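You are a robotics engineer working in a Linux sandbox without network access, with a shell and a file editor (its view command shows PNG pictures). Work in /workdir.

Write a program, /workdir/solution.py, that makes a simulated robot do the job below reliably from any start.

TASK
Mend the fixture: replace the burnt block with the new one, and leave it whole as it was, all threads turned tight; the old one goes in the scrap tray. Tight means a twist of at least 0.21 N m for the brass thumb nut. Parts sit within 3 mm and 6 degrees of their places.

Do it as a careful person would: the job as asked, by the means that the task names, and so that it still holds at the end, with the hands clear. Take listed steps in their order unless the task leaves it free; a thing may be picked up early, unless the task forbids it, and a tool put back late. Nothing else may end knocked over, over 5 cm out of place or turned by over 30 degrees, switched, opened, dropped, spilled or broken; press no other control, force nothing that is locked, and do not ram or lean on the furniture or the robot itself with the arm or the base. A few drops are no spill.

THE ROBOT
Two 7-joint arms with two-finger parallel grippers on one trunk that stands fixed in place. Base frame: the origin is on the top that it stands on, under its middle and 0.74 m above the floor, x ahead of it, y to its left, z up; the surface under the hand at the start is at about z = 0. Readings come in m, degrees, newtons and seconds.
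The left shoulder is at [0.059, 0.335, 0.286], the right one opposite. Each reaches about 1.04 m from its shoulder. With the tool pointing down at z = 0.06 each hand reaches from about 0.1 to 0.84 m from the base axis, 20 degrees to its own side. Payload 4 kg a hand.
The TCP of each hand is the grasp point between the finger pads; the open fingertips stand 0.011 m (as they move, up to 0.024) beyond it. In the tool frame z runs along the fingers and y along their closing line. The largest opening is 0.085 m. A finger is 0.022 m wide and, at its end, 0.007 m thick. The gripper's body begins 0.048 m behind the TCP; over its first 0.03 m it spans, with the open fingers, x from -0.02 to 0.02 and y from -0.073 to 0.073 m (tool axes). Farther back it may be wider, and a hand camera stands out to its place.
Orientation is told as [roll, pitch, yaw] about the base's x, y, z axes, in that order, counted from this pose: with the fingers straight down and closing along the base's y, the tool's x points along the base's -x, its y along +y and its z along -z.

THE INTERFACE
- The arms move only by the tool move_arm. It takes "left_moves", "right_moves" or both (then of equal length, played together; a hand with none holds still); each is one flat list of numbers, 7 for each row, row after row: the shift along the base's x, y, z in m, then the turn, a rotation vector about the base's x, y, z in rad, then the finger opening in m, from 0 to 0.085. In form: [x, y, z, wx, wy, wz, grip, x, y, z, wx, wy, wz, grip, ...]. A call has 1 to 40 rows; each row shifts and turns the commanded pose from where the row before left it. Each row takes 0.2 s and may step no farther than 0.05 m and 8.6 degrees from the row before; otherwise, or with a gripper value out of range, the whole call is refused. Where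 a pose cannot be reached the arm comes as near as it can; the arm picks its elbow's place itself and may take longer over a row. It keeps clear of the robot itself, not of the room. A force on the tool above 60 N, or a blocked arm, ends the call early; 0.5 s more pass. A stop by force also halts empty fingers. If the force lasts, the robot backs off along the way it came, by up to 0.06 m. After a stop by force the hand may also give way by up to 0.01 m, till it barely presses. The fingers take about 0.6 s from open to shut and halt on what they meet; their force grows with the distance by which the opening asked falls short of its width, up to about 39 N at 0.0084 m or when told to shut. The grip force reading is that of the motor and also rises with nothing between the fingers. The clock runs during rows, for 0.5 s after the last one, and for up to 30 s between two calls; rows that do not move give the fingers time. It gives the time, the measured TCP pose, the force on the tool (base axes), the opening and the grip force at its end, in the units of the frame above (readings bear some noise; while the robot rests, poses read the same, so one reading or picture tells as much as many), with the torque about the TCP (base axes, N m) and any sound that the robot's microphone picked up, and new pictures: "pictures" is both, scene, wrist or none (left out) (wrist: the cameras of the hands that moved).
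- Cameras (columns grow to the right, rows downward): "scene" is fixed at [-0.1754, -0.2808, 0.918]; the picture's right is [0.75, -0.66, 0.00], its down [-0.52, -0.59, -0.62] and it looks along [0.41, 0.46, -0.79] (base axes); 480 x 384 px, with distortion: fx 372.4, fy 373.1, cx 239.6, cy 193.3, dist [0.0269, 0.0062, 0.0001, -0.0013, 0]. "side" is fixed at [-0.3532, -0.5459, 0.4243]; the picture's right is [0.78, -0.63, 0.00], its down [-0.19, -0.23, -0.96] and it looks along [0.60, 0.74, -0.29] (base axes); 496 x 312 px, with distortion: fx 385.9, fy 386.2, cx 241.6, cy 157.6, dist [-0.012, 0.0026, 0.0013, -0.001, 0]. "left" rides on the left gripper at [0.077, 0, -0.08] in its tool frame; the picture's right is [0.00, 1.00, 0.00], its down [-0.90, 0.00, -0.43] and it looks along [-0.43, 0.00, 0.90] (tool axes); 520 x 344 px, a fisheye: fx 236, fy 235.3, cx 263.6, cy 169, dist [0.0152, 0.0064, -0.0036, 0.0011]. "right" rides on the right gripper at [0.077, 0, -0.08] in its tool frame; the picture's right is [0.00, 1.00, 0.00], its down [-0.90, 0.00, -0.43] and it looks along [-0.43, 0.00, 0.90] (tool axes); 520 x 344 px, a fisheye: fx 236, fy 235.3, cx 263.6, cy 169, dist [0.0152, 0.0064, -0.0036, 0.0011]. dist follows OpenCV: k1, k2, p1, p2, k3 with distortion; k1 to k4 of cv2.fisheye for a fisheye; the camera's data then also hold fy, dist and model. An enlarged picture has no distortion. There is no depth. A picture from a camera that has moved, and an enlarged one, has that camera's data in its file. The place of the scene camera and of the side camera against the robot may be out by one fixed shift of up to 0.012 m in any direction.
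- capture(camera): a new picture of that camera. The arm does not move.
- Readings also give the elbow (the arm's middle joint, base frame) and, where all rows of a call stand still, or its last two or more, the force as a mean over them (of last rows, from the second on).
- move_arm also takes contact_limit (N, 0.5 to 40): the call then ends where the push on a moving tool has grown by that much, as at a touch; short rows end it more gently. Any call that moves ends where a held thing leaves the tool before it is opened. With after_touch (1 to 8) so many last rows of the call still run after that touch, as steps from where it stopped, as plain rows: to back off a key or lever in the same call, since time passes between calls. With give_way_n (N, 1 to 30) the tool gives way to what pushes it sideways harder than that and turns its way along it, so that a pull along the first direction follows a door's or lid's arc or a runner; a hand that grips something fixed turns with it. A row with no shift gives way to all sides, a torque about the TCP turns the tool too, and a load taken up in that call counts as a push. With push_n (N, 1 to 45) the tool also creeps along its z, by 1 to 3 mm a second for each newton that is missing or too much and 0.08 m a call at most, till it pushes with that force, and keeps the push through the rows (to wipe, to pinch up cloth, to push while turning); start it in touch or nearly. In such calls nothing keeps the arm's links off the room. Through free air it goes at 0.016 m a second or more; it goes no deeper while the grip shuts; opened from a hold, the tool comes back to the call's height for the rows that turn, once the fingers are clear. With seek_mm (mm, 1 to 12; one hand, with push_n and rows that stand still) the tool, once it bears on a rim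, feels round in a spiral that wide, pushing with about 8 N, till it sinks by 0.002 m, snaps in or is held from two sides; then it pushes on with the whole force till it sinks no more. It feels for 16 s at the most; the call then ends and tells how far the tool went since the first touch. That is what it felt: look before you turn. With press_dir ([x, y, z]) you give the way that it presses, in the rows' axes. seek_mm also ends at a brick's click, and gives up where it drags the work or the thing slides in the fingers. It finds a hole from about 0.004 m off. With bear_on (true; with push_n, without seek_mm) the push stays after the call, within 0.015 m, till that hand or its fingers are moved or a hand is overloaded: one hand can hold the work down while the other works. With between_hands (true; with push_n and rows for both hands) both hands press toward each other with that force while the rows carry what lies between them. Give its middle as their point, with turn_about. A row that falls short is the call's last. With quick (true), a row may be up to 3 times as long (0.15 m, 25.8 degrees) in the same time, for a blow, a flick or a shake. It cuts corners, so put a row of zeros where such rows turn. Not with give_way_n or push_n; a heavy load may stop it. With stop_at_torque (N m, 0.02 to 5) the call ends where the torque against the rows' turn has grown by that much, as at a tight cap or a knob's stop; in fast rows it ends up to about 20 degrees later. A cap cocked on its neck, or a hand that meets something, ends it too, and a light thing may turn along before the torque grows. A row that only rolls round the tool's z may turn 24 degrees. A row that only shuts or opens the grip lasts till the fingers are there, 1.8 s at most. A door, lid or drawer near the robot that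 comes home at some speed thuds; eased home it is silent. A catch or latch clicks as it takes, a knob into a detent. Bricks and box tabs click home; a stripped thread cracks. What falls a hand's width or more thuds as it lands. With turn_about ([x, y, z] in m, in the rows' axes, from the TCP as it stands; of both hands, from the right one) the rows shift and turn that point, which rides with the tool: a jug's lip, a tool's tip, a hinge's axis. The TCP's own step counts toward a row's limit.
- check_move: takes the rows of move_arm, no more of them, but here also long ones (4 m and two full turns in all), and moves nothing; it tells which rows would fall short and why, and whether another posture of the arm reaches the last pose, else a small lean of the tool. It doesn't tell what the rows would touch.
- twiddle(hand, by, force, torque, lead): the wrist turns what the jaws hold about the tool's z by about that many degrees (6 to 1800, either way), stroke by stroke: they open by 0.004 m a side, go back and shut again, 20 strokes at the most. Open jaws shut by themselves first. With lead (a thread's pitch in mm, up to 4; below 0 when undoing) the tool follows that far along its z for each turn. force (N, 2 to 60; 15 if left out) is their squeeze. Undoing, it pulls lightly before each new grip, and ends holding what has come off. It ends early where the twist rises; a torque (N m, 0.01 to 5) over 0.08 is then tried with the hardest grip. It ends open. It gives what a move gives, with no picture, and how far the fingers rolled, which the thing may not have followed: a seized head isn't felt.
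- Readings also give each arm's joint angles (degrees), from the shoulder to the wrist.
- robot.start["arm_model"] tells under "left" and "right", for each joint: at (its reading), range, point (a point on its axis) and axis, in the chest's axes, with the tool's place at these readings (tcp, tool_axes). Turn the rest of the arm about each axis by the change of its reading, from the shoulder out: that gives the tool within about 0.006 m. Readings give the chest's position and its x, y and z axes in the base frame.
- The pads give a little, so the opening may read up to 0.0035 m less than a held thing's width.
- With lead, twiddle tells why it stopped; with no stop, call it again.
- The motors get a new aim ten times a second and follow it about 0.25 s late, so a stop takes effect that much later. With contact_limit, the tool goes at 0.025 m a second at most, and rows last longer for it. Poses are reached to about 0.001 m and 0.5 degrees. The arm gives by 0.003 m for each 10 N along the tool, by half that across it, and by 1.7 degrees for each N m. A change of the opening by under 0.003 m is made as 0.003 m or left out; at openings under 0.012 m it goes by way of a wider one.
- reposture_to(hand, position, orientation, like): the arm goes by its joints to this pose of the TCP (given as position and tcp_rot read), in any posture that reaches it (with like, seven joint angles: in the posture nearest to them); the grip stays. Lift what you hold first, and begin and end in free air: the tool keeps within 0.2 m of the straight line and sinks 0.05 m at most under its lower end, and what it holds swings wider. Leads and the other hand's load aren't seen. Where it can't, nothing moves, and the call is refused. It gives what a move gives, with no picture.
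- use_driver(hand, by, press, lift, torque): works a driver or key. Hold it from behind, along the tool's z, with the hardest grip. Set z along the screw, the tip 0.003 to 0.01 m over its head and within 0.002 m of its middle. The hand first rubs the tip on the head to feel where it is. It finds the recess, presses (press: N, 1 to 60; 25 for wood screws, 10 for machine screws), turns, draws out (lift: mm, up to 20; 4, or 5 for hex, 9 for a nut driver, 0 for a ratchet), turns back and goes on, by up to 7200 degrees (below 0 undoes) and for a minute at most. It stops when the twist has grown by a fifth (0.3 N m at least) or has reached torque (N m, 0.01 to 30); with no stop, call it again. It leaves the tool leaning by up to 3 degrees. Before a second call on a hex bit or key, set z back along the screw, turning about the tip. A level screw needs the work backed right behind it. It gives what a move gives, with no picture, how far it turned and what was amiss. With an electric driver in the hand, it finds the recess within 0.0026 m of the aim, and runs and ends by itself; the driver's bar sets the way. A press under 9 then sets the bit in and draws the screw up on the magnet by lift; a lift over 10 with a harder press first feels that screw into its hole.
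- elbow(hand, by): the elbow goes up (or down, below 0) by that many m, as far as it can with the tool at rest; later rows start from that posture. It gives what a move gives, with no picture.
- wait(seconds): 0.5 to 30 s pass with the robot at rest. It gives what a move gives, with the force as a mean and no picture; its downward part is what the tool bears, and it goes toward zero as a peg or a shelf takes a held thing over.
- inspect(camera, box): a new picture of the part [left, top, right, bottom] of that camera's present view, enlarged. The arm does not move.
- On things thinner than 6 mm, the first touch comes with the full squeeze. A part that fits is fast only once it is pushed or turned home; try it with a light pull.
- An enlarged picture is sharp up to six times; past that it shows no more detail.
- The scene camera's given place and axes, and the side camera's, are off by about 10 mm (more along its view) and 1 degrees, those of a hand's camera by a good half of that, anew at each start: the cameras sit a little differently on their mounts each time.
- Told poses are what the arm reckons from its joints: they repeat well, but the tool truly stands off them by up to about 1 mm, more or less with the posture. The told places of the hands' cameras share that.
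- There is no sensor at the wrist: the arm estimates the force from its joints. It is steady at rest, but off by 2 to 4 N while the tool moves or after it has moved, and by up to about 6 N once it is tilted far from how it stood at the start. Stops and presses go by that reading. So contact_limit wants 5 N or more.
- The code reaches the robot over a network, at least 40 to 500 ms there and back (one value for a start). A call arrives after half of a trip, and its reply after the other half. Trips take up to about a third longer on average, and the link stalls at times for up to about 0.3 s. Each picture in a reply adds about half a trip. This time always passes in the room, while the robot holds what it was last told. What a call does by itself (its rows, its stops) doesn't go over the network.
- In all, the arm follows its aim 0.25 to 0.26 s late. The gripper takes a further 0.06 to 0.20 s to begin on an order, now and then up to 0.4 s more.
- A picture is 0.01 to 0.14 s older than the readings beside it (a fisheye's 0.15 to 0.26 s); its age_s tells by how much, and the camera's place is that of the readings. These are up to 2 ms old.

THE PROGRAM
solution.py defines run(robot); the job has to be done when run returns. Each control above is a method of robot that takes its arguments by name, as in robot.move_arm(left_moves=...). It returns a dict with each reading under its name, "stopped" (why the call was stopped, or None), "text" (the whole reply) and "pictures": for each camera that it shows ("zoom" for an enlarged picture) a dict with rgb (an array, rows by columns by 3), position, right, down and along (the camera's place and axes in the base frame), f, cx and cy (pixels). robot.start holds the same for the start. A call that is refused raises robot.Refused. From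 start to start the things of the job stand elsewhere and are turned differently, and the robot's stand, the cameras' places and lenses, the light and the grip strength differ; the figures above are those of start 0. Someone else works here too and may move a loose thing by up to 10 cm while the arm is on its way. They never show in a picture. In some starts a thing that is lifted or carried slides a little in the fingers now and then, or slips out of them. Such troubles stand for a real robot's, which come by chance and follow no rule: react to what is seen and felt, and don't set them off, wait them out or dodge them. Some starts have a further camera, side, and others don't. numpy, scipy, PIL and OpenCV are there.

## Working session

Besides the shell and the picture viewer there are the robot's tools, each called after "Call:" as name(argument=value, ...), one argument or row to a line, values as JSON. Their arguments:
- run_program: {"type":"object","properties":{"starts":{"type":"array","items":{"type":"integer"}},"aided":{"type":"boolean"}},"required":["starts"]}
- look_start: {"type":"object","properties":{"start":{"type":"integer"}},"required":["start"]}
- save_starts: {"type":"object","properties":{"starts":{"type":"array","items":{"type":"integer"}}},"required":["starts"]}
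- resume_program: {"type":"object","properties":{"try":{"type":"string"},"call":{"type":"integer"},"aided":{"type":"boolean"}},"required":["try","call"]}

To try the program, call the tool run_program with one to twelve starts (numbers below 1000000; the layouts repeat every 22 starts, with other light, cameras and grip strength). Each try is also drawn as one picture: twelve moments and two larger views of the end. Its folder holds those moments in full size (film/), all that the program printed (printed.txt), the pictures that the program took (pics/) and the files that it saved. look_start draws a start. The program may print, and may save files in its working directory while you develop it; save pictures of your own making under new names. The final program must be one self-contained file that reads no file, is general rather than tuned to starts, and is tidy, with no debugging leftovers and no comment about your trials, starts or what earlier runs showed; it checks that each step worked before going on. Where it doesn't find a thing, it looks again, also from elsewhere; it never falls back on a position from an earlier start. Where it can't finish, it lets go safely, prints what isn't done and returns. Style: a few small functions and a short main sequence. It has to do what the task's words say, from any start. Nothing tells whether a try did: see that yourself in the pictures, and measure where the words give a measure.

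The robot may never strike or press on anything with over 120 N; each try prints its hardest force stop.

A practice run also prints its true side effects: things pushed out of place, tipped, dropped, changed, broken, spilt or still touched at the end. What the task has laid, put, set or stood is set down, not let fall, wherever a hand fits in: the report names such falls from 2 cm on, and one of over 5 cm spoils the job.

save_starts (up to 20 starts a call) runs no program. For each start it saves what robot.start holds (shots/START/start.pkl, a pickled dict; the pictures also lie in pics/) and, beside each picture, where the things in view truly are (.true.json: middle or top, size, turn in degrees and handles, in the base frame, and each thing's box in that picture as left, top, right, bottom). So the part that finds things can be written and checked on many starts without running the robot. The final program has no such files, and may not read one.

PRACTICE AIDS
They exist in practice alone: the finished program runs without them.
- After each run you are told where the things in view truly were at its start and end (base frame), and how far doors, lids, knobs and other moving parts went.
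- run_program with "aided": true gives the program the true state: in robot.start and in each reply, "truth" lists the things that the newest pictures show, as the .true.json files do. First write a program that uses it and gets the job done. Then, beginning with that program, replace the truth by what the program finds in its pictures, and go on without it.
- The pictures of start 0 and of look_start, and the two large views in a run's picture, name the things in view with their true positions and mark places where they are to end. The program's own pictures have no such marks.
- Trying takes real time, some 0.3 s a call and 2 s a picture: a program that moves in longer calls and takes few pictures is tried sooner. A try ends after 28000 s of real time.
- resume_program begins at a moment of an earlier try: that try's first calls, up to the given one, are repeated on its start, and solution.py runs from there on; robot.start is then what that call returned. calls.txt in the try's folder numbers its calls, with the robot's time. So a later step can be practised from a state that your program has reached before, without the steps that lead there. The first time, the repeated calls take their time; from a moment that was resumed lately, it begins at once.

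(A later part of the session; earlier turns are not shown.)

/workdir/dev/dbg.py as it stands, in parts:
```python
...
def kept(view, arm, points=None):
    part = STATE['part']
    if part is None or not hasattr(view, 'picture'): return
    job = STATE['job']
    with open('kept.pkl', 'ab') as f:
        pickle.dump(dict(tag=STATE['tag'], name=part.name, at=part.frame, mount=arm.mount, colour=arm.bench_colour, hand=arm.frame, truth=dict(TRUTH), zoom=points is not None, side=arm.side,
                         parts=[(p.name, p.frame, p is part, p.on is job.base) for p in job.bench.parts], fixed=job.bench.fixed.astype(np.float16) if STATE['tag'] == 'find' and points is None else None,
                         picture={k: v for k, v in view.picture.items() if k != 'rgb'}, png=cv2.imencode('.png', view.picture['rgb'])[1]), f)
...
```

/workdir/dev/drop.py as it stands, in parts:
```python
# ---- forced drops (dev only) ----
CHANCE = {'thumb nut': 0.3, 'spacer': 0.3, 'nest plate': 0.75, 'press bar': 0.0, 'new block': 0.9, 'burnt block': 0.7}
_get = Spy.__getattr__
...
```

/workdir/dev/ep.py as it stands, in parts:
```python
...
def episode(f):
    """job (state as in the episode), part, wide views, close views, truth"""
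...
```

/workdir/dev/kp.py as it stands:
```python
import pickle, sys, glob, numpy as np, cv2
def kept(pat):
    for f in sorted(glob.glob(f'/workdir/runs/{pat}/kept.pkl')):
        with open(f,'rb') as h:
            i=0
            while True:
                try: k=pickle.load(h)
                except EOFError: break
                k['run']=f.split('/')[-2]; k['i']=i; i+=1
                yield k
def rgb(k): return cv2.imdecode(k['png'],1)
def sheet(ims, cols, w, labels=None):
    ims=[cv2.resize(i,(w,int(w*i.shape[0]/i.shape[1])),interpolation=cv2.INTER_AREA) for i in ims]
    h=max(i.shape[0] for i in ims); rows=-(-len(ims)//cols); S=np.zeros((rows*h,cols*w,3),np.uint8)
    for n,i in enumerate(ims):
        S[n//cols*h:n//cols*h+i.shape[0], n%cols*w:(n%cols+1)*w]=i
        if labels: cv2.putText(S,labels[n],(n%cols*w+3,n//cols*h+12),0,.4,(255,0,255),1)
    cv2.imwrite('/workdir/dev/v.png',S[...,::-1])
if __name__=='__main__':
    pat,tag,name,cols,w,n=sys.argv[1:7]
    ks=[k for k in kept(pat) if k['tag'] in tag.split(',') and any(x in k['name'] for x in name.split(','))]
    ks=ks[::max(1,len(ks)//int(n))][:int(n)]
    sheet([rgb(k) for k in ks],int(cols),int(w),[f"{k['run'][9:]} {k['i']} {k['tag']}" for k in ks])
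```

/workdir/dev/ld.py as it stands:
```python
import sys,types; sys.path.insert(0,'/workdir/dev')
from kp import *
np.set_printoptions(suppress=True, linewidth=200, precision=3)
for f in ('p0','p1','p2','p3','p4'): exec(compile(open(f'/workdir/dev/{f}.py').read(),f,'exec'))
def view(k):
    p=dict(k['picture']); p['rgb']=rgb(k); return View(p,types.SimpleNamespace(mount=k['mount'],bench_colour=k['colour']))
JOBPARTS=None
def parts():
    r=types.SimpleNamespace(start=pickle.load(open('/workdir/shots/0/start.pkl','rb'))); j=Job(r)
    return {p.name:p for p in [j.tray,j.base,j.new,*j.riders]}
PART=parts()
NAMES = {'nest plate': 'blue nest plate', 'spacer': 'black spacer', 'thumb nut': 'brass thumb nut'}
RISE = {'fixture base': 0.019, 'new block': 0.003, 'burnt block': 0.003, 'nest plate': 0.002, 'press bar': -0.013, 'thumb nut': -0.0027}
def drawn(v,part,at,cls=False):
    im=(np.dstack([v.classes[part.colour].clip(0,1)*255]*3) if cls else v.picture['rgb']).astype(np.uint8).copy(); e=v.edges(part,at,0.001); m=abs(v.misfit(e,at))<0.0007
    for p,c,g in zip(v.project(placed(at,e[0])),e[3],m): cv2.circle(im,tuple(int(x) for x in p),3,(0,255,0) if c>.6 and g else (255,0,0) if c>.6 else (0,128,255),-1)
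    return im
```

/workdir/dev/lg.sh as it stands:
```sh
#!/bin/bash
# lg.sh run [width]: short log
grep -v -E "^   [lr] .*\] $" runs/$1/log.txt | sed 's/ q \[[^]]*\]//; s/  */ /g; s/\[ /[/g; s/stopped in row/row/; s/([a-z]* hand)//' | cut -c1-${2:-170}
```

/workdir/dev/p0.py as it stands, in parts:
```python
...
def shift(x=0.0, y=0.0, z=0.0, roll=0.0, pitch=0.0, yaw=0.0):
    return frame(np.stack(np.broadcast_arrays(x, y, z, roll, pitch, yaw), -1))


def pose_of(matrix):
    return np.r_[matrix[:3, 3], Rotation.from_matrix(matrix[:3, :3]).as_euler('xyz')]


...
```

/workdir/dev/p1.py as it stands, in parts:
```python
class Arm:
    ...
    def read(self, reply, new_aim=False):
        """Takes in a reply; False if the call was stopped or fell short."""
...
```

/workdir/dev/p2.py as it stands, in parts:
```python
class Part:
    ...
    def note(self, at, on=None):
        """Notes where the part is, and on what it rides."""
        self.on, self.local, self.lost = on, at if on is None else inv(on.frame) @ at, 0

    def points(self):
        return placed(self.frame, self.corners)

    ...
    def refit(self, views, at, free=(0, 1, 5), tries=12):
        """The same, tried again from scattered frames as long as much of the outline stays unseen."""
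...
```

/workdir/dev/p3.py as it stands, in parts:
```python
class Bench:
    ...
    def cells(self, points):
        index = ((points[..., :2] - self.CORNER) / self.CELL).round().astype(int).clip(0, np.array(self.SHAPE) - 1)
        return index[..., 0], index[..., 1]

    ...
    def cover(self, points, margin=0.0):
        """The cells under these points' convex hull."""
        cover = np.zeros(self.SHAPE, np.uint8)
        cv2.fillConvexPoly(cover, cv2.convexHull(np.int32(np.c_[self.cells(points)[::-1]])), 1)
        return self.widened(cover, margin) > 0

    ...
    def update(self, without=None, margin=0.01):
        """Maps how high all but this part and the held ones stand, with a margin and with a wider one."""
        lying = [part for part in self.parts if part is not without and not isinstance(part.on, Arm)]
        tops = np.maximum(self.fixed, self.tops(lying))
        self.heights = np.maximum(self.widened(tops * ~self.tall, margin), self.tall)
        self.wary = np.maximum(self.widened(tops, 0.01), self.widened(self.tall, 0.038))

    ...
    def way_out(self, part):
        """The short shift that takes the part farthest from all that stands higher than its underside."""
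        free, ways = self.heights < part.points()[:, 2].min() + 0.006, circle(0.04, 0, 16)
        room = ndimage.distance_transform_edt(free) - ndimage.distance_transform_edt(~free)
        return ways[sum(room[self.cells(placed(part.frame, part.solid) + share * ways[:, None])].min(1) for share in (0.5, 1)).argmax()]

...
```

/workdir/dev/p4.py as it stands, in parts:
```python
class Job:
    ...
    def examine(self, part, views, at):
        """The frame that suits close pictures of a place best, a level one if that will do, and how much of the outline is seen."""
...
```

View /workdir/dev/v.png

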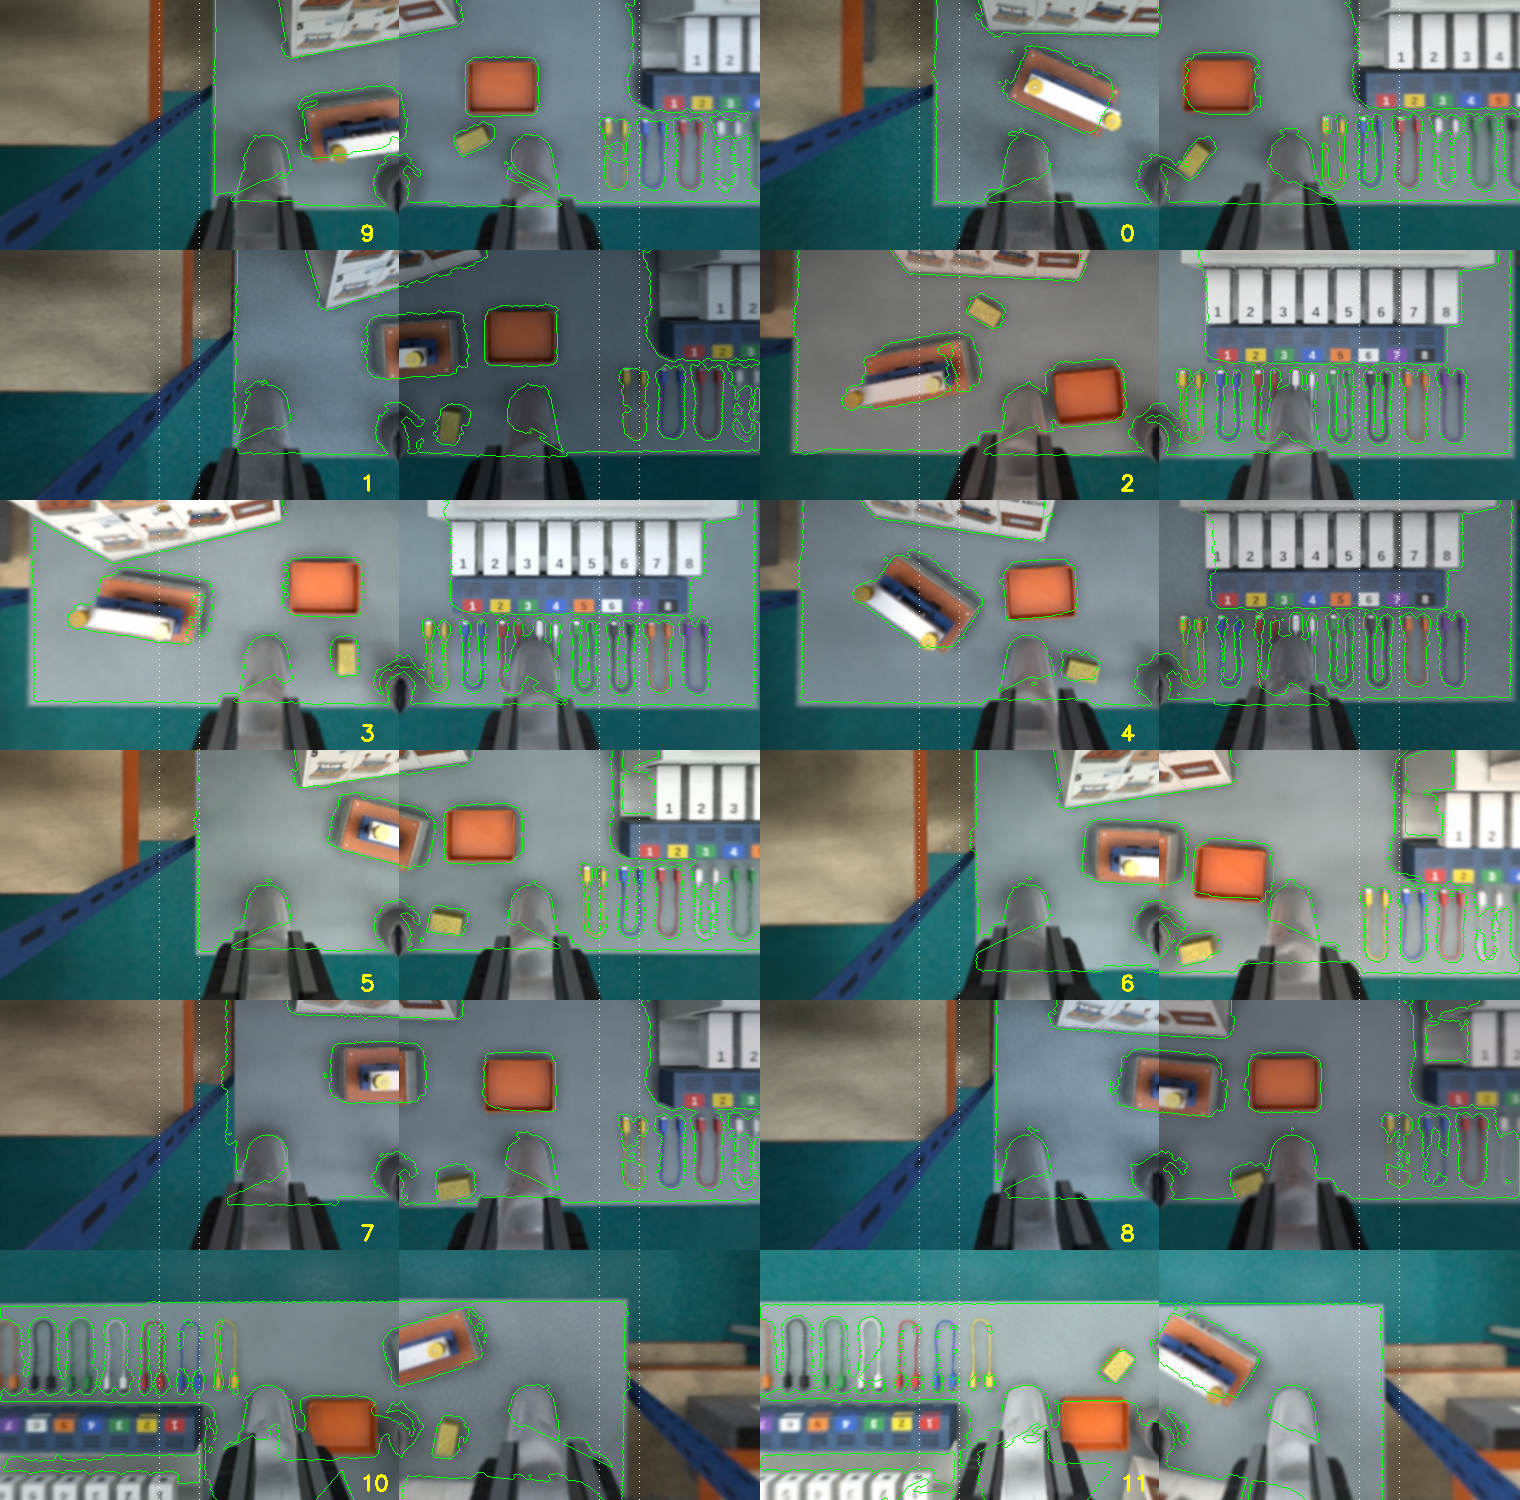

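```bash
cd /workdir; dev/lg.sh 031_start124 170 | awk '/FORCED nest plate/{n++} n>=2' | grep -v "^search\|^fit\|^refit\|^==\|none$" | head -48; echo; dev/lg.sh 031_start113 170 | awk '/FORCED nest plate/{n++} n>=1' | grep -v "^search\|^fit\|^refit\|^== [bf]\|none$" | head -60
```

```text
FORCED nest plate [0.248 0.014 0.196]
TROUBLE the arm was stopped on its way | nest plate [239 48 179] lean 0 e [-36.2 -27.5 -121.1] yaw 5.4 tilt 0
FOUND nest plate [204 21 57] lean 2 e [-0.6 0.4 0.6] yaw -0.3 tilt 0
plan 2 left from [0.21 -0.01 0.08 0.04 0.26 1.92] to [0.26 0.03 0.11 0. 0.26 1.81]
 l 553 1118.7 [214.5 -7.7 82.6] [2. 15. 109.8] F [0.4 -1.7 1.3] T -0.11 o 40.8 0.0 row 1 : the held thing left the tool
TROUBLE the fingers missed the nest plate | nest plate [204 20 58] lean 2 e [-15.8 -4.3 -19.5] yaw -3.3 tilt 75
FOUND nest plate [155 1 10] lean 1 e [-0.9 0.9 -4.5] yaw -0.2 tilt 180
plan 2 left from [0.15 0.03 0.04 -0.03 -0.26 1.86] to [0.25 0.09 0.11 -0. -0.26 1.81]
TROUBLE the fingers missed the nest plate | nest plate [155 0 11] lean 1 e [2. 2.1 -4.7] yaw -2.0 tilt 180
FOUND nest plate [158 2 10] lean 1 e [-1. 0.2 -4. ] yaw 0.0 tilt 180
TROUBLE there is no way to move the nest plate | nest plate [158 2 10] lean 1 e [-16. 10.2 -4. ] yaw 5.0 tilt 180
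TROUBLE the nest plate is not to be seen | nest plate [158 2 10] lean 1 e [-16. 10.2 -4. ] yaw 5.0 tilt 180
TROUBLE the nest plate is not to be seen | nest plate [158 2 10] lean 1 e [-16. 10.2 -4. ] yaw 5.0 tilt 180
TROUBLE the nest plate is not to be seen | nest plate [158 2 10] lean 1 e [-16. 10.2 -4. ] yaw 5.0 tilt 180
FOUND nest plate [140 20 6] lean 0 e [1.7 -8.3 0. ] yaw -1.6 tilt 180
plan 2 right from [0.15 -0.01 0.04 0. -0.26 -1.21] to [0.14 -0.07 0.04 0. -0.26 -1.31]
calib right nest plate [139 20 6] lean 0 e [3.2 -7.5 0. ] yaw -1.0 tilt 180 [-2.8 -1.7 -5.5 -8.9 -3.1 8.5]
TROUBLE there is no way to move the nest plate | nest plate [139 20 6] lean 0 e [-7.8 18.5 0. ] yaw 1.0 tilt 180
FOUND nest plate [115 46 6] lean 0 e [-0.6 0.5 0. ] yaw -0.3 tilt 180
plan 2 left from [0.11 0.05 0.02 0. 0. -1.9 ] to [0.25 0.06 0.1 0. 0. -1.34]
 l 803 1571.6 [115.9 46.2 50.8] [0. -0.1 -108.2] F [0. -1.1 -3.1] T -0.22 o 41.3 0.1 row 1 : the held thing left the tool
TROUBLE the nest plate did not come away | nest plate [116 46 34] lean 0 e [1.1 -1.2 -28.4] yaw -1.8 tilt 180
FOUND nest plate [118 45 10] lean 1 e [-1.2 -0. -4.3] yaw -0.5 tilt 180
plan 2 left from [0.13 0.08 0.03 -0.01 0. 1.23] to [0.24 0.09 0.11 0. 0. 1.81]
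TROUBLE the fingers missed the nest plate | nest plate [118 45 11] lean 1 e [3.1 -2.2 -5.3] yaw 0.5 tilt 180
FOUND nest plate [122 43 11] lean 2 e [-1.3 0.3 -4.6] yaw 0.0 tilt 180
plan 2 left from [0.13 0.08 0.03 -0.04 0. 1.24] to [0.24 0.09 0.1 0. 0. 1.81]
 l 872 1693.1 [132.4 76.4 33.2] [-2.2 0.4 70.9] F [-1.2 1. -1.1] T 0.07 o 43.5 0.3 row 1 : the held thing left the tool
TROUBLE the fingers missed the nest plate | nest plate [121 42 13] lean 2 e [7.7 -4. -7.1] yaw 6.1 tilt 180
FOUND nest plate [130 38 11] lean 2 e [-1.2 0.1 -4.8] yaw 0.3 tilt 180
plan 2 left from [0.13 0.04 0.03 0.03 -0.01 -1.8 ] to [0.25 0.06 0.1 0. 0. -1.34]
OUT ok nest plate back drop 752 | [204 21 57] lean 2 e [-0.6 0.4 0.6] yaw -0.3 tilt 0 | ['the fingers missed the ', 'the fingers missed the ', 'there is no way to move ',
plan 32 left from [0.22 -0.11 0.03 0. -0. 1.95] to [0.27 -0.01 0.12 0. -0. 1.81]
FORCED spacer [0.271 -0.014 0.192]
TROUBLE the arm was stopped on its way | spacer [271 -14 176] lean 0 e [-52.5 -24.8 -109. ] tilt 0
TROUBLE the spacer is not to be seen | spacer [271 -14 15] lean 0 e [-52.6 -24.9 52. ] tilt 0
FOUND spacer [219 -40 67] lean 0 e [-0.8 0.8 0. ] tilt 0
plan 32 left from [0.22 -0.04 0.08 0. 0. 0.3 ] to [0.27 -0.01 0.12 0. 0. 0.63]
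 l 1012 1919.0 [270.6 -14. 170.8] [0.2 0.1 35.7] F [-1.3 -0.4 -1. ] T 0.01 o 19.7 27.4 row 7 : CONTACT
 l 1013 1928.8 [270.1 -12.7 115.5] [-0.7 0.8 35.6] F [-0.2 -0.6 2.7] T 0.12 o 19.7 27.9 !seek row 1 : it sank and bears again, or is held from two sides the left tool wen
OUT ok spacer back drop 153 | [219 -40 67] lean 0 e [-0.8 0.8 0. ] tilt 0 | ['the is not to be seen']
plan 32 left from [0.28 -0.1 0.03 0. 0. 1.17] to [0.23 0.13 0.12 0. 0. 1.41]
 l 1032 1950.2 [235. 131.4 170.9] [-0.2 0. 80.7] F [-2.6 0.1 0.7] T 0.13 o 19.7 27.7 row 7 : CONTACT
 l 1033 1953.1 [234.8 131.7 155.8] [-0.3 0.1 80.7] F [-0.6 0. 0.4] T 0.14 o 19.7 27.6 !seek row 1 : it sank and bears again, or is held from two sides the left tool went 
 l 1034 1954.3 [234.8 131.7 155.8] [-0.3 0.1 80.7] F [-0.7 0.2 0.3] T 0.09 o 19.7 27.5 row 3 : CONTACT
 l 1035 1960.9 [234.3 132.5 115.5] [0.1 -0.1 80.7] F [-0.1 -0.6 1.9] T 0.04 o 19.7 28.0 !seek row 1 : it sank and bears again, or is held from two sides the left tool wen
plan 2 left from [0.26 -0.16 0.03 0. 0. 0.26] to [0.25 0.06 0.13 0. 0. 1.81]
 l 1057 1990.1 [252.6 58.4 139.6] [0. 0. 103.5] F [0.7 -1.2 0.5] T 0.15 o 35.6 29.0 row 12 : CONTACT

FORCED nest plate [0.223 0.555 0.19 ]
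TROUBLE the arm was stopped on its way | nest plate [223 555 174] lean 0 e [55.2 -17.7 -167.7] yaw 15.3 tilt 180
FOUND nest plate [278 536 10] lean 1 e [0.5 0.7 -4.5] yaw 0.2 tilt 180
== drag nest plate 749.4
TROUBLE there is no way to move the nest plate | nest plate [278 536 10] lean 1 e [0.5 -18.3 -4.5] yaw 0.2 tilt 180
FOUND nest plate [315 510 10] lean 0 e [0.6 0.4 -4.3] yaw -0.0 tilt 180
== drag nest plate 823.9
TROUBLE there is no way to move the nest plate | nest plate [315 510 10] lean 0 e [-11.4 -14.6 -4.3] yaw -7.0 tilt 180
FOUND nest plate [303 485 10] lean 0 e [0. 0.7 -4. ] yaw 0.1 tilt 180
== drag nest plate 892.6
TROUBLE there is no way to move the nest plate | nest plate [303 485 10] lean 0 e [-12. -18.3 -4. ] yaw -2.9 tilt 180
FOUND nest plate [289 458 11] lean 3 e [1.1 1.8 -4.7] yaw 1.4 tilt 180
plan 272 left from [0.29 0.42 0.03 -0.05 0.01 -1.53] to [0.28 0.01 0.02 0. 0. -2.62]
 l 438 985.2 [279.1 9.1 27.1] [-0.3 0. -149.9] F [-0.3 1. 1.4] T 0.19 o 52.0 34.9 row 6 : CONTACT
TROUBLE the nest plate does not rest where it was put | nest plate [310 27 6] lean 0 e [1. -0.5 1. ] yaw 0.0 tilt 178
FOUND nest plate [310 26 10] lean 0 e [1.3 1. -3.1] yaw 0.4 tilt 178
plan 260 left from [0.31 0.03 0.03 0. 0. 0.52] to [0.31 0.01 0.02 0. 0. 0.52]
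 l 490 1067.8 [310.3 9.2 26.5] [0. 0. 29.8] F [0.2 1. 0.9] T 0.25 o 52.0 29.1 row 6 : CONTACT
TROUBLE the nest plate does not rest where it was put | nest plate [310 10 6] lean 0 e [1. -0. 0.] yaw 0.0 tilt 180
FOUND nest plate [310 9 10] lean 1 e [1. 0.6 -4.4] yaw -0.2 tilt 180
plan 258 left from [0.31 0.01 0.03 -0.02 -0. 0.53] to [0.31 -0.01 0.02 0. 0. 0.26]
 l 533 1138.3 [310.1 -7.3 27.4] [-0.2 0. 15. ] F [0.3 0.9 -0.5] T 0.15 o 52.0 28.6 row 6 : CONTACT
 l 534 1139.7 [310.2 -7.3 27.3] [-0.5 0. 15. ] F [0.7 1.3 -0.2] T 0.13 o 52.0 28.8 row 3 : CONTACT
 l 535 1141.0 [310.2 -7.4 27.3] [-0.3 0. 15. ] F [0.3 1.4 0.9] T 0.13 o 52.0 28.4 row 3 : CONTACT
TROUBLE the nest plate does not rest where it was put | nest plate [310 -7 6] lean 0 e [1. 0.5 -0. ] yaw 0.0 tilt 180
FOUND nest plate [310 -8 11] lean 4 e [0.8 1.3 -5.3] yaw 0.0 tilt 180
plan 248 left from [0.31 -0.01 0.03 -0.06 0. -2.88] to [0.31 -0.03 0.02 0. 0. -2.88]
TROUBLE the nest plate does not rest where it was put | nest plate [310 -25 6] lean 0 e [1. 0. 0.] yaw 0.0 tilt 180
FOUND nest plate [310 -25 11] lean 3 e [0.6 0.4 -5.1] yaw 0.0 tilt 180
plan 248 left from [0.31 -0.03 0.03 -0.06 -0. -2.88] to [0.31 -0.04 0.02 0. 0. -2.62]
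 l 631 1297.8 [309.2 -42.2 29.3] [-0.4 0. -150. ] F [0.2 0.2 0.4] T 0.08 o 52.0 36.2 row 6 : CONTACT
 l 632 1299.1 [309.3 -42.3 29.5] [-0.3 0.2 -150. ] F [-0.3 0.3 0.7] T 0.06 o 52.0 35.2 row 3 : CONTACT
 l 633 1300.7 [309.3 -42. 29.1] [-0.1 0. -150. ] F [0. 0. -0.5] T 0.09 o 52.0 35.3 row 4 : CONTACT
TROUBLE the nest plate does not rest where it was put | nest plate [310 -42 6] lean 0 e [-0. 1.5 1. ] yaw 0.0 tilt 177
FOUND nest plate [309 -42 10] lean 1 e [0.5 1.5 -3.2] yaw -0.0 tilt 177
plan 262 left from [0.31 -0.04 0.03 -0.02 0. -2.62] to [0.31 -0.03 0.02 0. 0. -2.36]
 l 678 1372.2 [310.3 -25.4 27.4] [-0.3 -0.1 -134.9] F [-0.5 1.7 2.2] T 0.08 o 52.0 29.0 row 5 : CONTACT
 l 679 1373.6 [310.2 -25.3 27.4] [-0.2 -0.1 -135. ] F [0.1 1.7 1.8] T 0.06 o 52.0 29.0 row 3 : CONTACT
 l 680 1375.0 [310.3 -25.4 27.4] [-0.3 -0.1 -135. ] F [0.5 1.1 1.6] T 0.04 o 52.0 28.5 row 3 : CONTACT
TROUBLE the nest plate does not rest where it was put | nest plate [310 -25 6] lean 0 e [1. 0. 1.] yaw 0.0 tilt 179
FOUND nest plate [310 -25 10] lean 4 e [0.8 0.2 -3.3] yaw 0.1 tilt 179
plan 248 left from [0.31 -0.02 0.03 -0.07 0. 0.78] to [0.29 -0.03 0.02 0. 0. 0.79]
 l 730 1456.8 [292.3 -25. 28. ] [0. 0.3 44.9] F [-1.1 2.1 1.3] T 0.12 o 52.4 28.4 row 6 : CONTACT
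 l 731 1458.0 [292.4 -25.2 27.8] [-0.4 0.3 45. ] F [-0.7 1.7 0.4] T 0.14 o 52.4 28.6 row 3 : CONTACT
 l 732 1459.3 [292.4 -25.2 27.7] [-0.3 0.1 44.9] F [-0.3 1.4 0.5] T 0.13 o 52.4 29.6 row 3 : CONTACT
TROUBLE the nest plate does not rest where it was put | nest plate [292 -25 6] lean 0 e [-0.5 0. 0. ] yaw 0.0 tilt 180
FOUND nest plate [292 -26 11] lean 2 e [0.3 0.8 -5.3] yaw 0.1 tilt 180
plan 248 left from [0.29 -0.03 0.03 -0.04 0. 0.78] to [0.31 -0.03 0.02 0. 0. 1.05]
TROUBLE the fingers missed the nest plate | nest plate [292 -26 11] lean 2 e [64.9 -23.1 -5.1] yaw 2.1 tilt 180
FOUND nest plate [356 -50 11] lean 2 e [0.6 0.7 -4.5] yaw -0.3 tilt 180
== drag nest plate 1564.7
TROUBLE there is no way to move the nest plate | nest plate [356 -50 11] lean 2 e [-11.4 23.7 -4.5] yaw 2.7 tilt 180
FOUND nest plate [344 -24 12] lean 6 e [0.4 0.6 -5.6] yaw -0.1 tilt 180
== drag nest plate 1622.6
TROUBLE there is no way to move the nest plate | nest plate [344 -24 12] lean 6 e [-9.6 21.6 -5.6] yaw 3.9 tilt 180
FOUND nest plate [336 5 10] lean 1 e [0.3 0.7 -3.7] yaw -0.6 tilt 180
plan 272 left from [0.33 0. 0.03 0.02 -0.27 1.02] to [0.31 0.01 0.02 0. -0.26 0.79]
 l 888 1743.7 [307.1 5.9 26.2] [0.5 -15.2 45.4] F [-0.9 1.1 1. ] T 0.2 o 52.0 29.1 row 6 : CONTACT
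TROUBLE the nest plate does not rest where it was put | nest plate [310 10 6] lean 0 e [-0. -1. 0.] yaw 0.0 tilt 180
FOUND nest plate [310 9 11] lean 1 e [0.3 0.4 -4.8] yaw -0.1 tilt 180
```

```bash
cd /workdir; dev/lg.sh 031_start116 150 | awk '/FORCED spacer/{n++} n>=1' | grep -v "^fit\|^refit\|^== [bf]\|none$\|^search" | head -30; echo; dev/lg.sh 031_start118 150 | awk '/FORCED spacer/{n++} n>=1' | grep -v "^fit\|^refit\|^== [bf]\|none$\|^search" | head -44; cat dev/mkeps.py dev/ep.py dev/show.py
```

```text
FORCED spacer [0.202 0.203 0.189]
TROUBLE the arm was stopped on its way | spacer [202 203 173] lean 0 e [72.4 -27.3 -164.1] tilt 90
FOUND spacer [274 176 10] lean 90 e [-0.5 -0.3 -1. ] tilt 90
== drag spacer 1558.9
TROUBLE there is no way to move the spacer | spacer [274 176 10] lean 90 e [-0.5 -0.3 -1. ] tilt 90
FOUND spacer [275 176 10] lean 90 e [-0.7 -0.4 -1. ] tilt 90
== drag spacer 1613.6
TROUBLE there is no way to move the spacer | spacer [275 176 10] lean 90 e [-0.7 -0.4 -1. ] tilt 90
FOUND spacer [274 177 10] lean 90 e [-0.5 -0.6 -1. ] tilt 90
== drag spacer 1665.5
TROUBLE there is no way to move the spacer | spacer [274 177 10] lean 90 e [-0.5 -0.6 -1. ] tilt 90
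TROUBLE the spacer is not to be seen | spacer [274 177 10] lean 90 e [-0.5 -0.6 -1. ] tilt 90
TROUBLE the spacer is not to be seen | spacer [274 177 10] lean 90 e [-0.5 -0.6 -1. ] tilt 90
TROUBLE the spacer is not to be seen | spacer [274 177 10] lean 90 e [-0.5 -0.6 -1. ] tilt 90
FOUND spacer [275 176 10] lean 90 e [-0.5 -0.4 -1. ] tilt 90
== drag spacer 1881.1
TROUBLE there is no way to move the spacer | spacer [275 176 10] lean 90 e [-0.5 -0.4 -1. ] tilt 90
FOUND spacer [275 177 10] lean 90 e [-0.7 -0.5 -1. ] tilt 90
== drag spacer 1935.1
TROUBLE there is no way to move the spacer | spacer [275 177 10] lean 90 e [-0.7 -0.5 -1. ] tilt 90
FOUND spacer [275 176 10] lean 90 e [-0.5 -0.5 -1. ] tilt 90
== drag spacer 1990.4
TROUBLE there is no way to move the spacer | spacer [275 176 10] lean 90 e [-0.5 -0.5 -1. ] tilt 90
FOUND spacer [275 176 10] lean 90 e [-0.6 -0.3 -1. ] tilt 90
== drag spacer 2046.9
TROUBLE there is no way to move the spacer | spacer [275 176 10] lean 90 e [-0.6 -0.3 -1. ] tilt 90
TROUBLE the spacer is not to be seen | spacer [275 176 10] lean 90 e [-0.6 -0.3 -1. ] tilt 90
TROUBLE the spacer is not to be seen | spacer [275 176 10] lean 90 e [-0.6 -0.3 -1. ] tilt 90
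TROUBLE the spacer is not to be seen | spacer [275 176 10] lean 90 e [-0.6 -0.3 -1. ] tilt 90
FOUND spacer [275 176 10] lean 90 e [-0.6 -0.4 -1. ] tilt 90

FORCED spacer [0.252 -0.003 0.139]
TROUBLE the arm was stopped on its way | spacer [252 -3 123] lean 0 e [-25. -104.6 -23.4] tilt 0
FOUND spacer [347 37 10] lean 90 e [0.5 -0.2 -1. ] tilt 90
== drag spacer 664.6
TROUBLE there is no way to move the spacer | spacer [347 37 10] lean 90 e [0.5 -0.2 -1. ] tilt 90
FOUND spacer [347 37 10] lean 90 e [0.3 0.3 -1. ] tilt 90
== drag spacer 715.1
TROUBLE there is no way to move the spacer | spacer [347 37 10] lean 90 e [0.3 0.3 -1. ] tilt 90
FOUND spacer [347 37 10] lean 90 e [0.3 -0.3 -1. ] tilt 90
== drag spacer 766.4
TROUBLE there is no way to move the spacer | spacer [347 37 10] lean 90 e [0.3 -0.3 -1. ] tilt 90
FOUND spacer [346 37 10] lean 90 e [0.6 -0.4 -1. ] tilt 90
== drag spacer 819.5
TROUBLE there is no way to move the spacer | spacer [346 37 10] lean 90 e [0.6 -0.4 -1. ] tilt 90
TROUBLE the spacer is not to be seen | spacer [346 37 10] lean 90 e [0.6 -0.4 -1. ] tilt 90
TROUBLE the spacer is not to be seen | spacer [346 37 10] lean 90 e [0.6 -0.4 -1. ] tilt 90
FOUND spacer [347 37 10] lean 90 e [0.3 0. -1. ] tilt 90
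== drag spacer 969.3
TROUBLE there is no way to move the spacer | spacer [347 37 10] lean 90 e [0.3 0. -1. ] tilt 90
FOUND spacer [347 37 10] lean 90 e [0.5 -0.1 -1. ] tilt 90
== drag spacer 1016.5
TROUBLE there is no way to move the spacer | spacer [347 37 10] lean 90 e [0.5 -0.1 -1. ] tilt 90
FOUND spacer [347 37 10] lean 90 e [0.3 0.1 -1. ] tilt 90
== drag spacer 1071.7
TROUBLE there is no way to move the spacer | spacer [347 37 10] lean 90 e [0.3 0.1 -1. ] tilt 90
FOUND spacer [347 37 10] lean 90 e [0.3 0.1 -1. ] tilt 90
== drag spacer 1125.0
TROUBLE there is no way to move the spacer | spacer [347 37 10] lean 90 e [0.3 0.1 -1. ] tilt 90
TROUBLE the spacer is not to be seen | spacer [347 37 10] lean 90 e [0.3 0.1 -1. ] tilt 90
FOUND spacer [226 -108 102] lean 1 e [0.9 -0. -1.9] tilt 0
plan 26 left from [0.23 -0.11 0.12 0.01 -0. -2. ] to [0.26 -0.18 0.03 0. 0. -1.96]
OUT ok spacer off drop 648 | [347 37 10] lean 90 e [0.5 -0.2 -1. ] tilt 90 | ['there is no way to move ', 'there is no way to move ', 'there is no way
plan 16 left from [0.23 -0.11 0.12 0. 0. -2.05] to [0.31 -0.18 0.03 0. 0. 2.75]
TROUBLE the fingers missed the spacer | spacer [226 -108 100] lean 0 e [31.6 -73.5 -85.2] tilt 0
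TROUBLE the spacer is not to be seen | spacer [226 -108 15] lean 0 e [31.6 -73.5 0. ] tilt 0
TROUBLE the spacer is not to be seen | spacer [226 -108 15] lean 0 e [31.6 -73.5 0. ] tilt 0
TROUBLE the spacer is not to be seen | spacer [226 -108 15] lean 0 e [31.6 -73.5 0. ] tilt 0
TROUBLE the spacer is not to be seen | spacer [226 -108 15] lean 0 e [31.6 -73.5 0. ] tilt 0
FOUND spacer [347 37 10] lean 90 e [0.3 0.1 -1. ] tilt 90
== drag spacer 1514.0
TROUBLE there is no way to move the spacer | spacer [347 37 10] lean 90 e [0.3 0.1 -1. ] tilt 90
FOUND spacer [347 37 10] lean 90 e [0.4 -0.1 -1. ] tilt 90
== drag spacer 1562.9
TROUBLE there is no way to move the spacer | spacer [347 37 10] lean 90 e [0.4 -0.1 -1. ] tilt 90
"""mkeps.py PATTERN: one file per find episode (three wide views + close ones) with the lost part's truth."""
exec(open('/workdir/dev/ld.py').read())
import collections
seen=collections.Counter(); n=0
def flush(e):
    global n
    if not e or len(e['wide'])<3: return
    k=(e['zoom'] or e['wide'])[-1]; name=k['name']
    if name in ('fixture base','scrap tray'): return
    ts=k['truth'].get(NAMES.get(name,name),[])
    others=[f[:3,3] for nm,f,me,on in k['parts'] if nm==name and not me]
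    ts=[t for t in ts if all(norm(np.array(t['centre'])-o)>0.012 for o in others)]
    if len(ts)!=1: return
    t=ts[0]; key=(k['run'],name,tuple(np.round(t['centre'],2)))
    seen[key]+=1
    if seen[key]>2: return
    for w in e['wide'][1:]: w['fixed']=None
    for w in e['wide']+e['zoom']: w['truth']=None
    e['t']=t; e['first']=seen[key]==1
    pickle.dump(e,open(f"/tmp/eps/{k['run'][:3]}_{k['run'][9:]}_{e['wide'][0]['i']:03d}_{name.split()[0 if 'block' in name else -1]}.pkl",'wb')); n+=1
cur=None
for k in kept(sys.argv[1]):
    if k['tag']=='find' and k.get('fixed') is not None and k.get('truth'):
        key=(k['run'],k['name'])
        if cur and cur['key']==key and k['i']==cur['last']+1 and len(cur['wide'])<3: cur['wide'].append(k); cur['last']=k['i']
        else: flush(cur); cur=dict(key=key,wide=[k],zoom=[],last=k['i'])
    elif k['tag']=='find' and k['zoom'] and cur and cur['key']==(k['run'],k['name']) and k['i']==cur['last']+1:
        cur['zoom'].append(k); cur['last']=k['i']
flush(cur); print(n)
exec(open('/workdir/dev/ld.py').read())
START=pickle.load(open('/workdir/shots/0/start.pkl','rb'))
def episode(f):
    """job (state as in the episode), part, wide views, close views, truth"""
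    e=pickle.load(open(f,'rb')); k=e['wide'][0]; job=Job(types.SimpleNamespace(start=START))
    job.bench.parts=[job.tray,job.base,*job.riders,job.new]; job.bench.fixed=k['fixed'].astype(float)
    assert [p.name for p in job.bench.parts]==[p[0] for p in k['parts']], f
    for p,(name,at,me,on) in zip(job.bench.parts,k['parts']):
        p.note(at,job.base if on else None)
        if me: part=p
    part.on,part.lost=None,2; part.local=k['at']
    return job,part,[view(w) for w in e['wide']],[view(w) for w in e['zoom']],e['t'],e
def err(part,at,t): return np.array(t['centre'])-(at@[0,0,RISE.get(part.name,0),1])[:3]
exec(open('/workdir/dev/ep.py').read())
ims=[]
for f in sys.argv[1:]:
    job,part,wide,close,t,e=episode(f'/tmp/eps/{f}.pkl'); b=job.bench
    score,at=best(b.search(wide,part,lie,b.distance(part.frame[:2,3])<0.2) for lie in part.lies)
    for v in wide[:2]:
        for im in (v.picture['rgb'].copy(),np.dstack([v.classes[part.colour].clip(0,1)*255]*3).astype(np.uint8)):
            cv2.polylines(im,[cv2.convexHull(np.int32(v.project(placed(at,part.corners))))],True,(255,0,0),1)
            cv2.circle(im,tuple(int(x) for x in v.project(np.array([t['centre']]))[0]),3,(0,255,0),-1); ims.append(im)
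sheet(ims,4,400)
```

```bash
cd /workdir; rm -f /tmp/eps/031_*; python3 dev/mkeps.py '031_*'; ls /tmp/eps | grep "^031_11[68].*spacer"; cat > /tmp/a.py <<'E'
exec(open('/workdir/dev/ep.py').read())
ims=[]
for f in sys.argv[1:]:
    job,part,wide,close,t,e=episode(f); b=job.bench
    sc,at=job.examine(part,close,shift(*t['centre'])) if setattr(job,'arm',types.SimpleNamespace(calibrated=True)) is None else 0
    part.note(at); b.update(part,0.0025); print(sc,pose_of(at), b.way_out(part))
    im=np.dstack([np.clip(b.heights/0.15,0,1)*255,(b.fixed>0)*120,b.cover(part.points())*255]).astype(np.uint8)
    c=b.cells(at[:3,3]); im=im[max(c[0]-70,0):c[0]+70,c[1]-70:c[1]+70][::-1,::-1]
    ims+=[wide[0].picture['rgb'],wide[1].picture['rgb'],cv2.resize(im,(420,420),interpolation=0)]
sheet(ims,3,480)
E
python3 /tmp/a.py $(ls /tmp/eps/031_116*spacer* | head -1) $(ls /tmp/eps/031_118*spacer* | head -1)
```

```text
98
031_116_103_spacer.pkl
031_116_109_spacer.pkl
031_118_028_spacer.pkl
031_118_034_spacer.pkl
0.7166383 [ 0.274  0.176  0.01  -2.613  1.571  0.   ] [-0.037  0.015  0.   ]
0.68702096 [ 0.347  0.037  0.01  -0.069  1.571  0.   ] [-0.015 -0.037  0.   ]<sys>:0: UserWarning: Gimbal lock detected. Setting third angle to zero since it is not possible to uniquely determine all angles.
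```

View /workdir/dev/v.png

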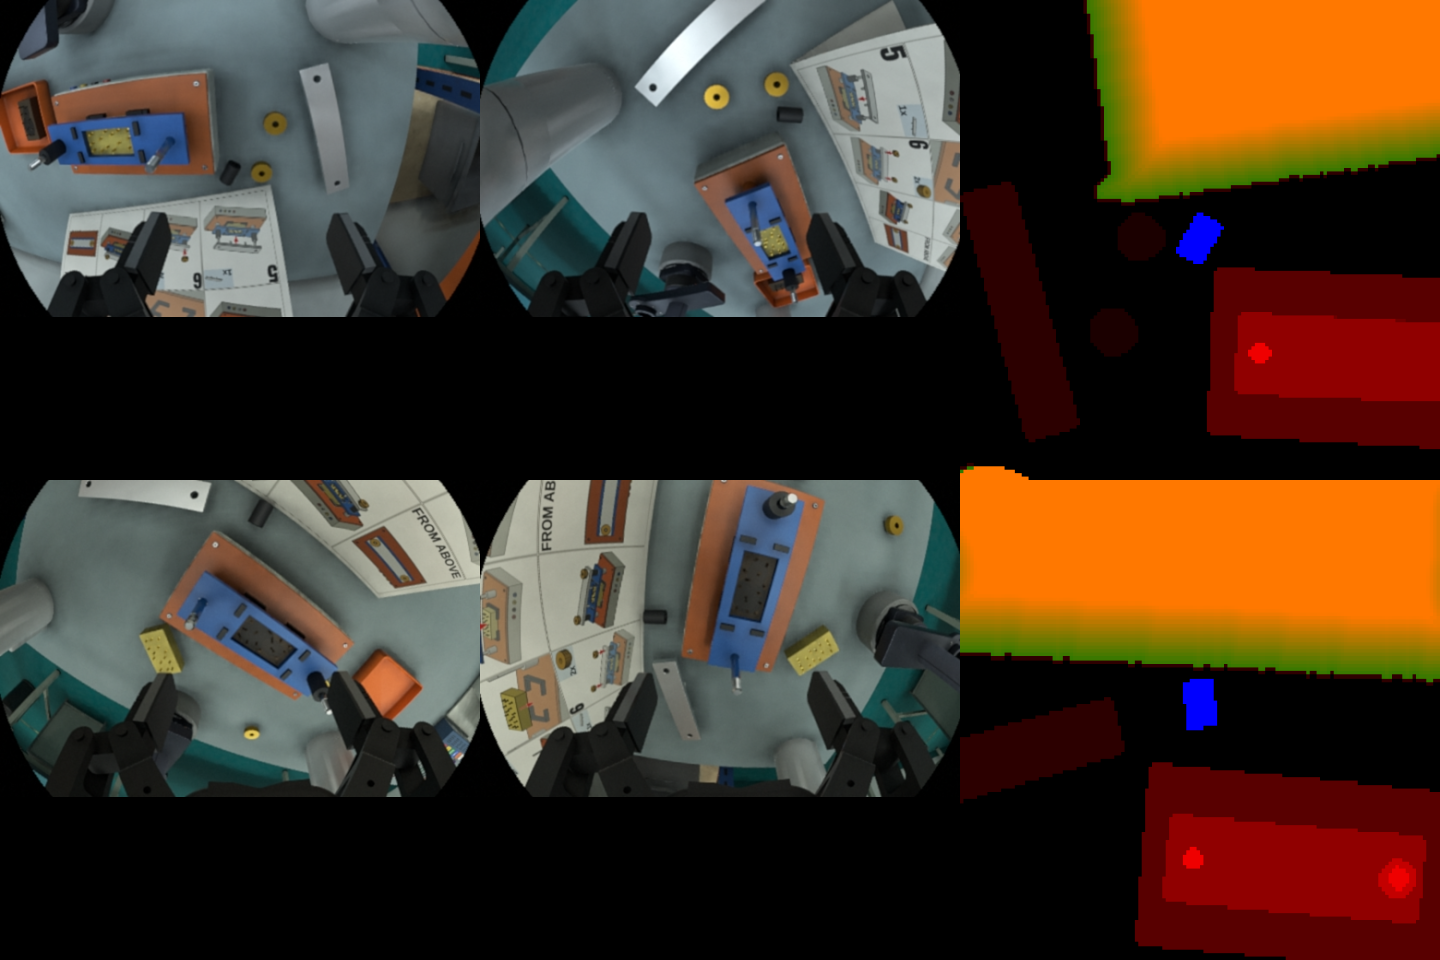

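```bash
cd /workdir; for s in 116 123 124 126; do echo $s; dev/lg.sh 031_start$s 140 | awk '/FORCED burnt/{n++} /^OUT.*burnt/{n=0} n>=1' | grep -v "^fit\|^== [bf]\|none$\|^search\|^ [lr] \|^refit find" | head -22 | sed 's/burnt block//g'; done
```

```text
116
FORCED  [0.24 0.018 0.151]
TROUBLE the arm was stopped on its way |  [239 14 134] lean 23 e [-11.8 13.7 -61.8] yaw 13.5 tilt 15
TROUBLE the  is not to be seen |  [240 18 15] lean 0 e [-12.5 10.3 57. ] yaw -89.0 tilt 15
TROUBLE the  is not to be seen |  [240 18 15] lean 0 e [-12.5 10.3 57. ] yaw -89.0 tilt 15
TROUBLE the  is not to be seen |  [240 18 15] lean 0 e [-12.5 10.3 57. ] yaw -89.0 tilt 15
FOUND  [227 29 71] lean 11 e [-0.3 -1.2 1.5] yaw 0.5 tilt 15
plan 320 left from [0.23 0.03 0.09 0.19 0.01 1.58] to [0.14 -0.15 0.04 0. 0. -0.07]
refit locate 1  [227 30 71] lean 11 e [0.1 -1.7 1.5] yaw 1.1 tilt 15 by [-0.4 0.5 0. ] seen 0.6
refit locate 1  [228 30 71] lean 11 e [-0.8 -1.7 1.5] yaw 0.1 tilt 15 by [0.9 -0. 0. ] seen 0.56
refit locate 1 scrap tray [147 -186 15] lean 0 e [-1. -0.5 0. ] yaw -0.2 tilt 0 by [4.5 -4. 0. ] seen 0.6
refit put 1  [148 -156 19] lean 0 e [0.1 -0.6 0. ] yaw -0.4 tilt 0 by [-1.1 0.1 0. ] seen 0.56
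123
FORCED  [0.306 0.094 0.109]
TROUBLE the arm was stopped on its way |  [301 81 88] lean 0 e [50.5 26. -72.8] yaw 40.0 tilt 180
FOUND  [351 107 15] lean 180 e [0.2 0.2 0. ] yaw 0.2 tilt 180
== drag  961.3
TROUBLE there is no way to move the  |  [351 107 15] lean 180 e [-4.8 -1.8 3. ] yaw -1.8 tilt 164
FOUND  [349 106 15] lean 180 e [0.5 -0. 0. ] yaw 0.3 tilt 180
plan 320 right from [0.33 0.1 0.03 0. -0.26 0.2 ] to [0.25 -0.18 0.03 -0. -0.26 -2.59]
refit locate 1  [350 106 15] lean 180 e [0.2 -0.3 0. ] yaw 0.4 tilt 180 by [0.3 0.3 0. ] seen 0.8
refit locate 1  [350 106 15] lean 180 e [0.2 -0. 0. ] yaw 0.4 tilt 180 by [0. -0.3 0. ] seen 0.94
refit locate 1 scrap tray [234 -210 15] lean 0 e [1.1 -0.2 0. ] yaw 0.1 tilt 0 by [3.9 -7.3 0. ] seen 0.57
refit put 1  [236 -194 19] lean 180 e [-0.7 0.3 0. ] yaw 0.3 tilt 180 by [1.8 0.5 0. ] seen 0.42
TROUBLE the  does not rest where it was put | scrap tray [234 -210 15] lean 0 e [1.1 -0.2 0. ] yaw 0.1 tilt 0
TROUBLE the  is not to be seen |  [234 -195 19] lean 180 e [1.1 0.8 0. ] yaw 0.1 tilt 180
TROUBLE the  is not to be seen |  [234 -195 19] lean 180 e [1.1 0.8 0. ] yaw 0.1 tilt 180
TROUBLE the  is not to be seen |  [234 -195 19] lean 180 e [1.1 0.8 0. ] yaw 0.1 tilt 180
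FOUND  [235 -194 18] lean 177 e [0.1 -0.2 1.3] yaw 0.4 tilt 180
124
FORCED  [0.202 0.004 0.115]
TROUBLE the arm was stopped on its way |  [202 4 98] lean 0 e [-35.8 5.8 -78.7] yaw 11.8 tilt 149
FOUND  [171 10 24] lean 35 e [-4.9 -0.2 -4.9] yaw -0.2 tilt 149
plan 320 left from [0.17 0.01 0.03 0.01 0.35 0.29] to [0.24 -0.31 0.03 0. -0.26 -2.59]
refit locate 1  [170 11 24] lean 35 e [-4.4 -0.9 -4.9] yaw -0.2 tilt 149 by [-0.5 0.6 0. ] seen 0.99
refit locate 1  [170 11 24] lean 35 e [-4.2 -0.5 -4.9] yaw -0.3 tilt 149 by [-0.2 -0.3 0. ] seen 0.93
refit locate 1 scrap tray [235 -310 15] lean 0 e [-0.4 0.4 0. ] yaw 0.0 tilt 0 by [-2.1 -0.4 0. ] seen 0.64
refit put 1  [233 -315 19] lean 0 e [1.7 2. 0. ] yaw -0.4 tilt 180 by [-2.1 -4.7 0. ] seen 0.44
TROUBLE the  does not rest where it was put | scrap tray [235 -310 15] lean 0 e [-0.4 0.4 0. ] yaw 0.0 tilt 0
TROUBLE the  is not to be seen |  [235 -310 19] lean 0 e [-0.4 -2.6 0. ] yaw 1.0 tilt 180
TROUBLE the  is not to be seen |  [235 -310 19] lean 0 e [-0.4 -2.6 0. ] yaw 1.0 tilt 180
FOUND  [237 -314 13] lean 180 e [-1.7 0.9 6. ] yaw -0.4 tilt 180
126
FORCED  [0.253 0.042 0.107]
TROUBLE the arm was stopped on its way |  [253 42 87] lean 0 e [13.2 8.7 -65.5] yaw 60.0 tilt 168
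FOUND  [265 53 20] lean 169 e [0.8 -1.6 1. ] yaw -0.3 tilt 168
plan 320 right from [0.26 0.05 0.04 0.1 -0.09 -1.35] to [0.28 -0.09 0.04 0. -0.26 -1.64]
refit locate 1  [265 52 20] lean 169 e [0.6 -0.8 1. ] yaw -0.2 tilt 168 by [0.2 -0.8 0. ] seen 0.96
refit locate 1  [265 51 20] lean 169 e [0.6 -0.3 1. ] yaw -0.1 tilt 168 by [0. -0.5 0. ] seen 0.95
refit locate 1 scrap tray [276 -117 15] lean 0 e [0.9 -0.2 0. ] yaw -0.3 tilt 0 by [-3.9 -4.3 0. ] seen 0.61
refit put 1  [277 -100 19] lean 180 e [0.1 -2.1 0. ] yaw -0.2 tilt 180 by [-0.1 1.9 0. ] seen 0.43
TROUBLE the  does not rest where it was put | scrap tray [276 -117 15] lean 0 e [0.9 -0.2 0. ] yaw -0.3 tilt 0
TROUBLE the  is not to be seen |  [277 -102 19] lean 180 e [-0. -0.1 0. ] yaw -0.3 tilt 180
TROUBLE the  is not to be seen |  [277 -102 19] lean 180 e [-0. -0.1 0. ] yaw -0.3 tilt 180
TROUBLE the  is not to be seen |  [277 -102 19] lean 180 e [-0. -0.1 0. ] yaw -0.3 tilt 180
FOUND  [276 -102 13] lean 180 e [1. -0.3 6. ] yaw -0.2 tilt 180
```

```bash
cd /workdir; for p in "burnt block" "new block" "nest plate" "spacer" "thumb nut" "press bar"; do echo "$p:" $(grep -h "^refit put 1 $p" runs/02[6-9]_*/log.txt runs/031_*/log.txt | awk '{print $NF}' | sort -n | awk '{a[NR]=$1} END{print NR, "|", a[1],a[2],a[3],a[4],a[5],a[6],a[7],a[8], "| q25", a[int(NR/4)], "med", a[int(NR/2)]}'); done; cat > /tmp/a.py <<'E'
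exec(open('/workdir/dev/ld.py').read())
ims=[]
for pat in ('031_start123','031_start126','031_start116','031_start129'):
    ks=[k for k in kept(pat) if k['tag']=='put' and k['name']=='burnt block']
    k=ks[-1]; v=view(k); p=PART['burnt block']; s,at=p.refit([v],k['at']); print(pat,s)
    ims+=[drawn(v,p,at),drawn(v,p,at,True)]
sheet(ims,4,360)
E
python3 /tmp/a.py
```

```text
burnt block: 39 | 0.41 0.42 0.42 0.43 0.44 0.46 0.46 0.46 | q25 0.48 med 0.65
new block: 81 | 0.77 0.78 0.84 0.85 0.87 0.91 0.93 0.94 | q25 0.98 med 1.0
nest plate: 56 | 0.52 0.52 0.52 0.52 0.52 0.52 0.52 0.54 | q25 0.98 med 0.99
spacer: 116 | 0.62 0.62 0.64 0.68 0.69 0.7 0.7 0.72 | q25 0.83 med 0.88
thumb nut: 142 | 0.61 0.74 0.79 0.79 0.79 0.79 0.8 0.81 | q25 0.87 med 0.91
press bar: 56 | 0.4 0.47 0.69 0.74 0.8 0.81 0.87 0.93 | q25 0.97 med 0.98Traceback (most recent call last):
  File "/tmp/a.py", line 5, in <module>
    k=ks[-1]; v=view(k); p=PART['burnt block']; s,at=p.refit([v],k['at']); print(pat,s)
      ~~^^^^
IndexError: list index out of range
```

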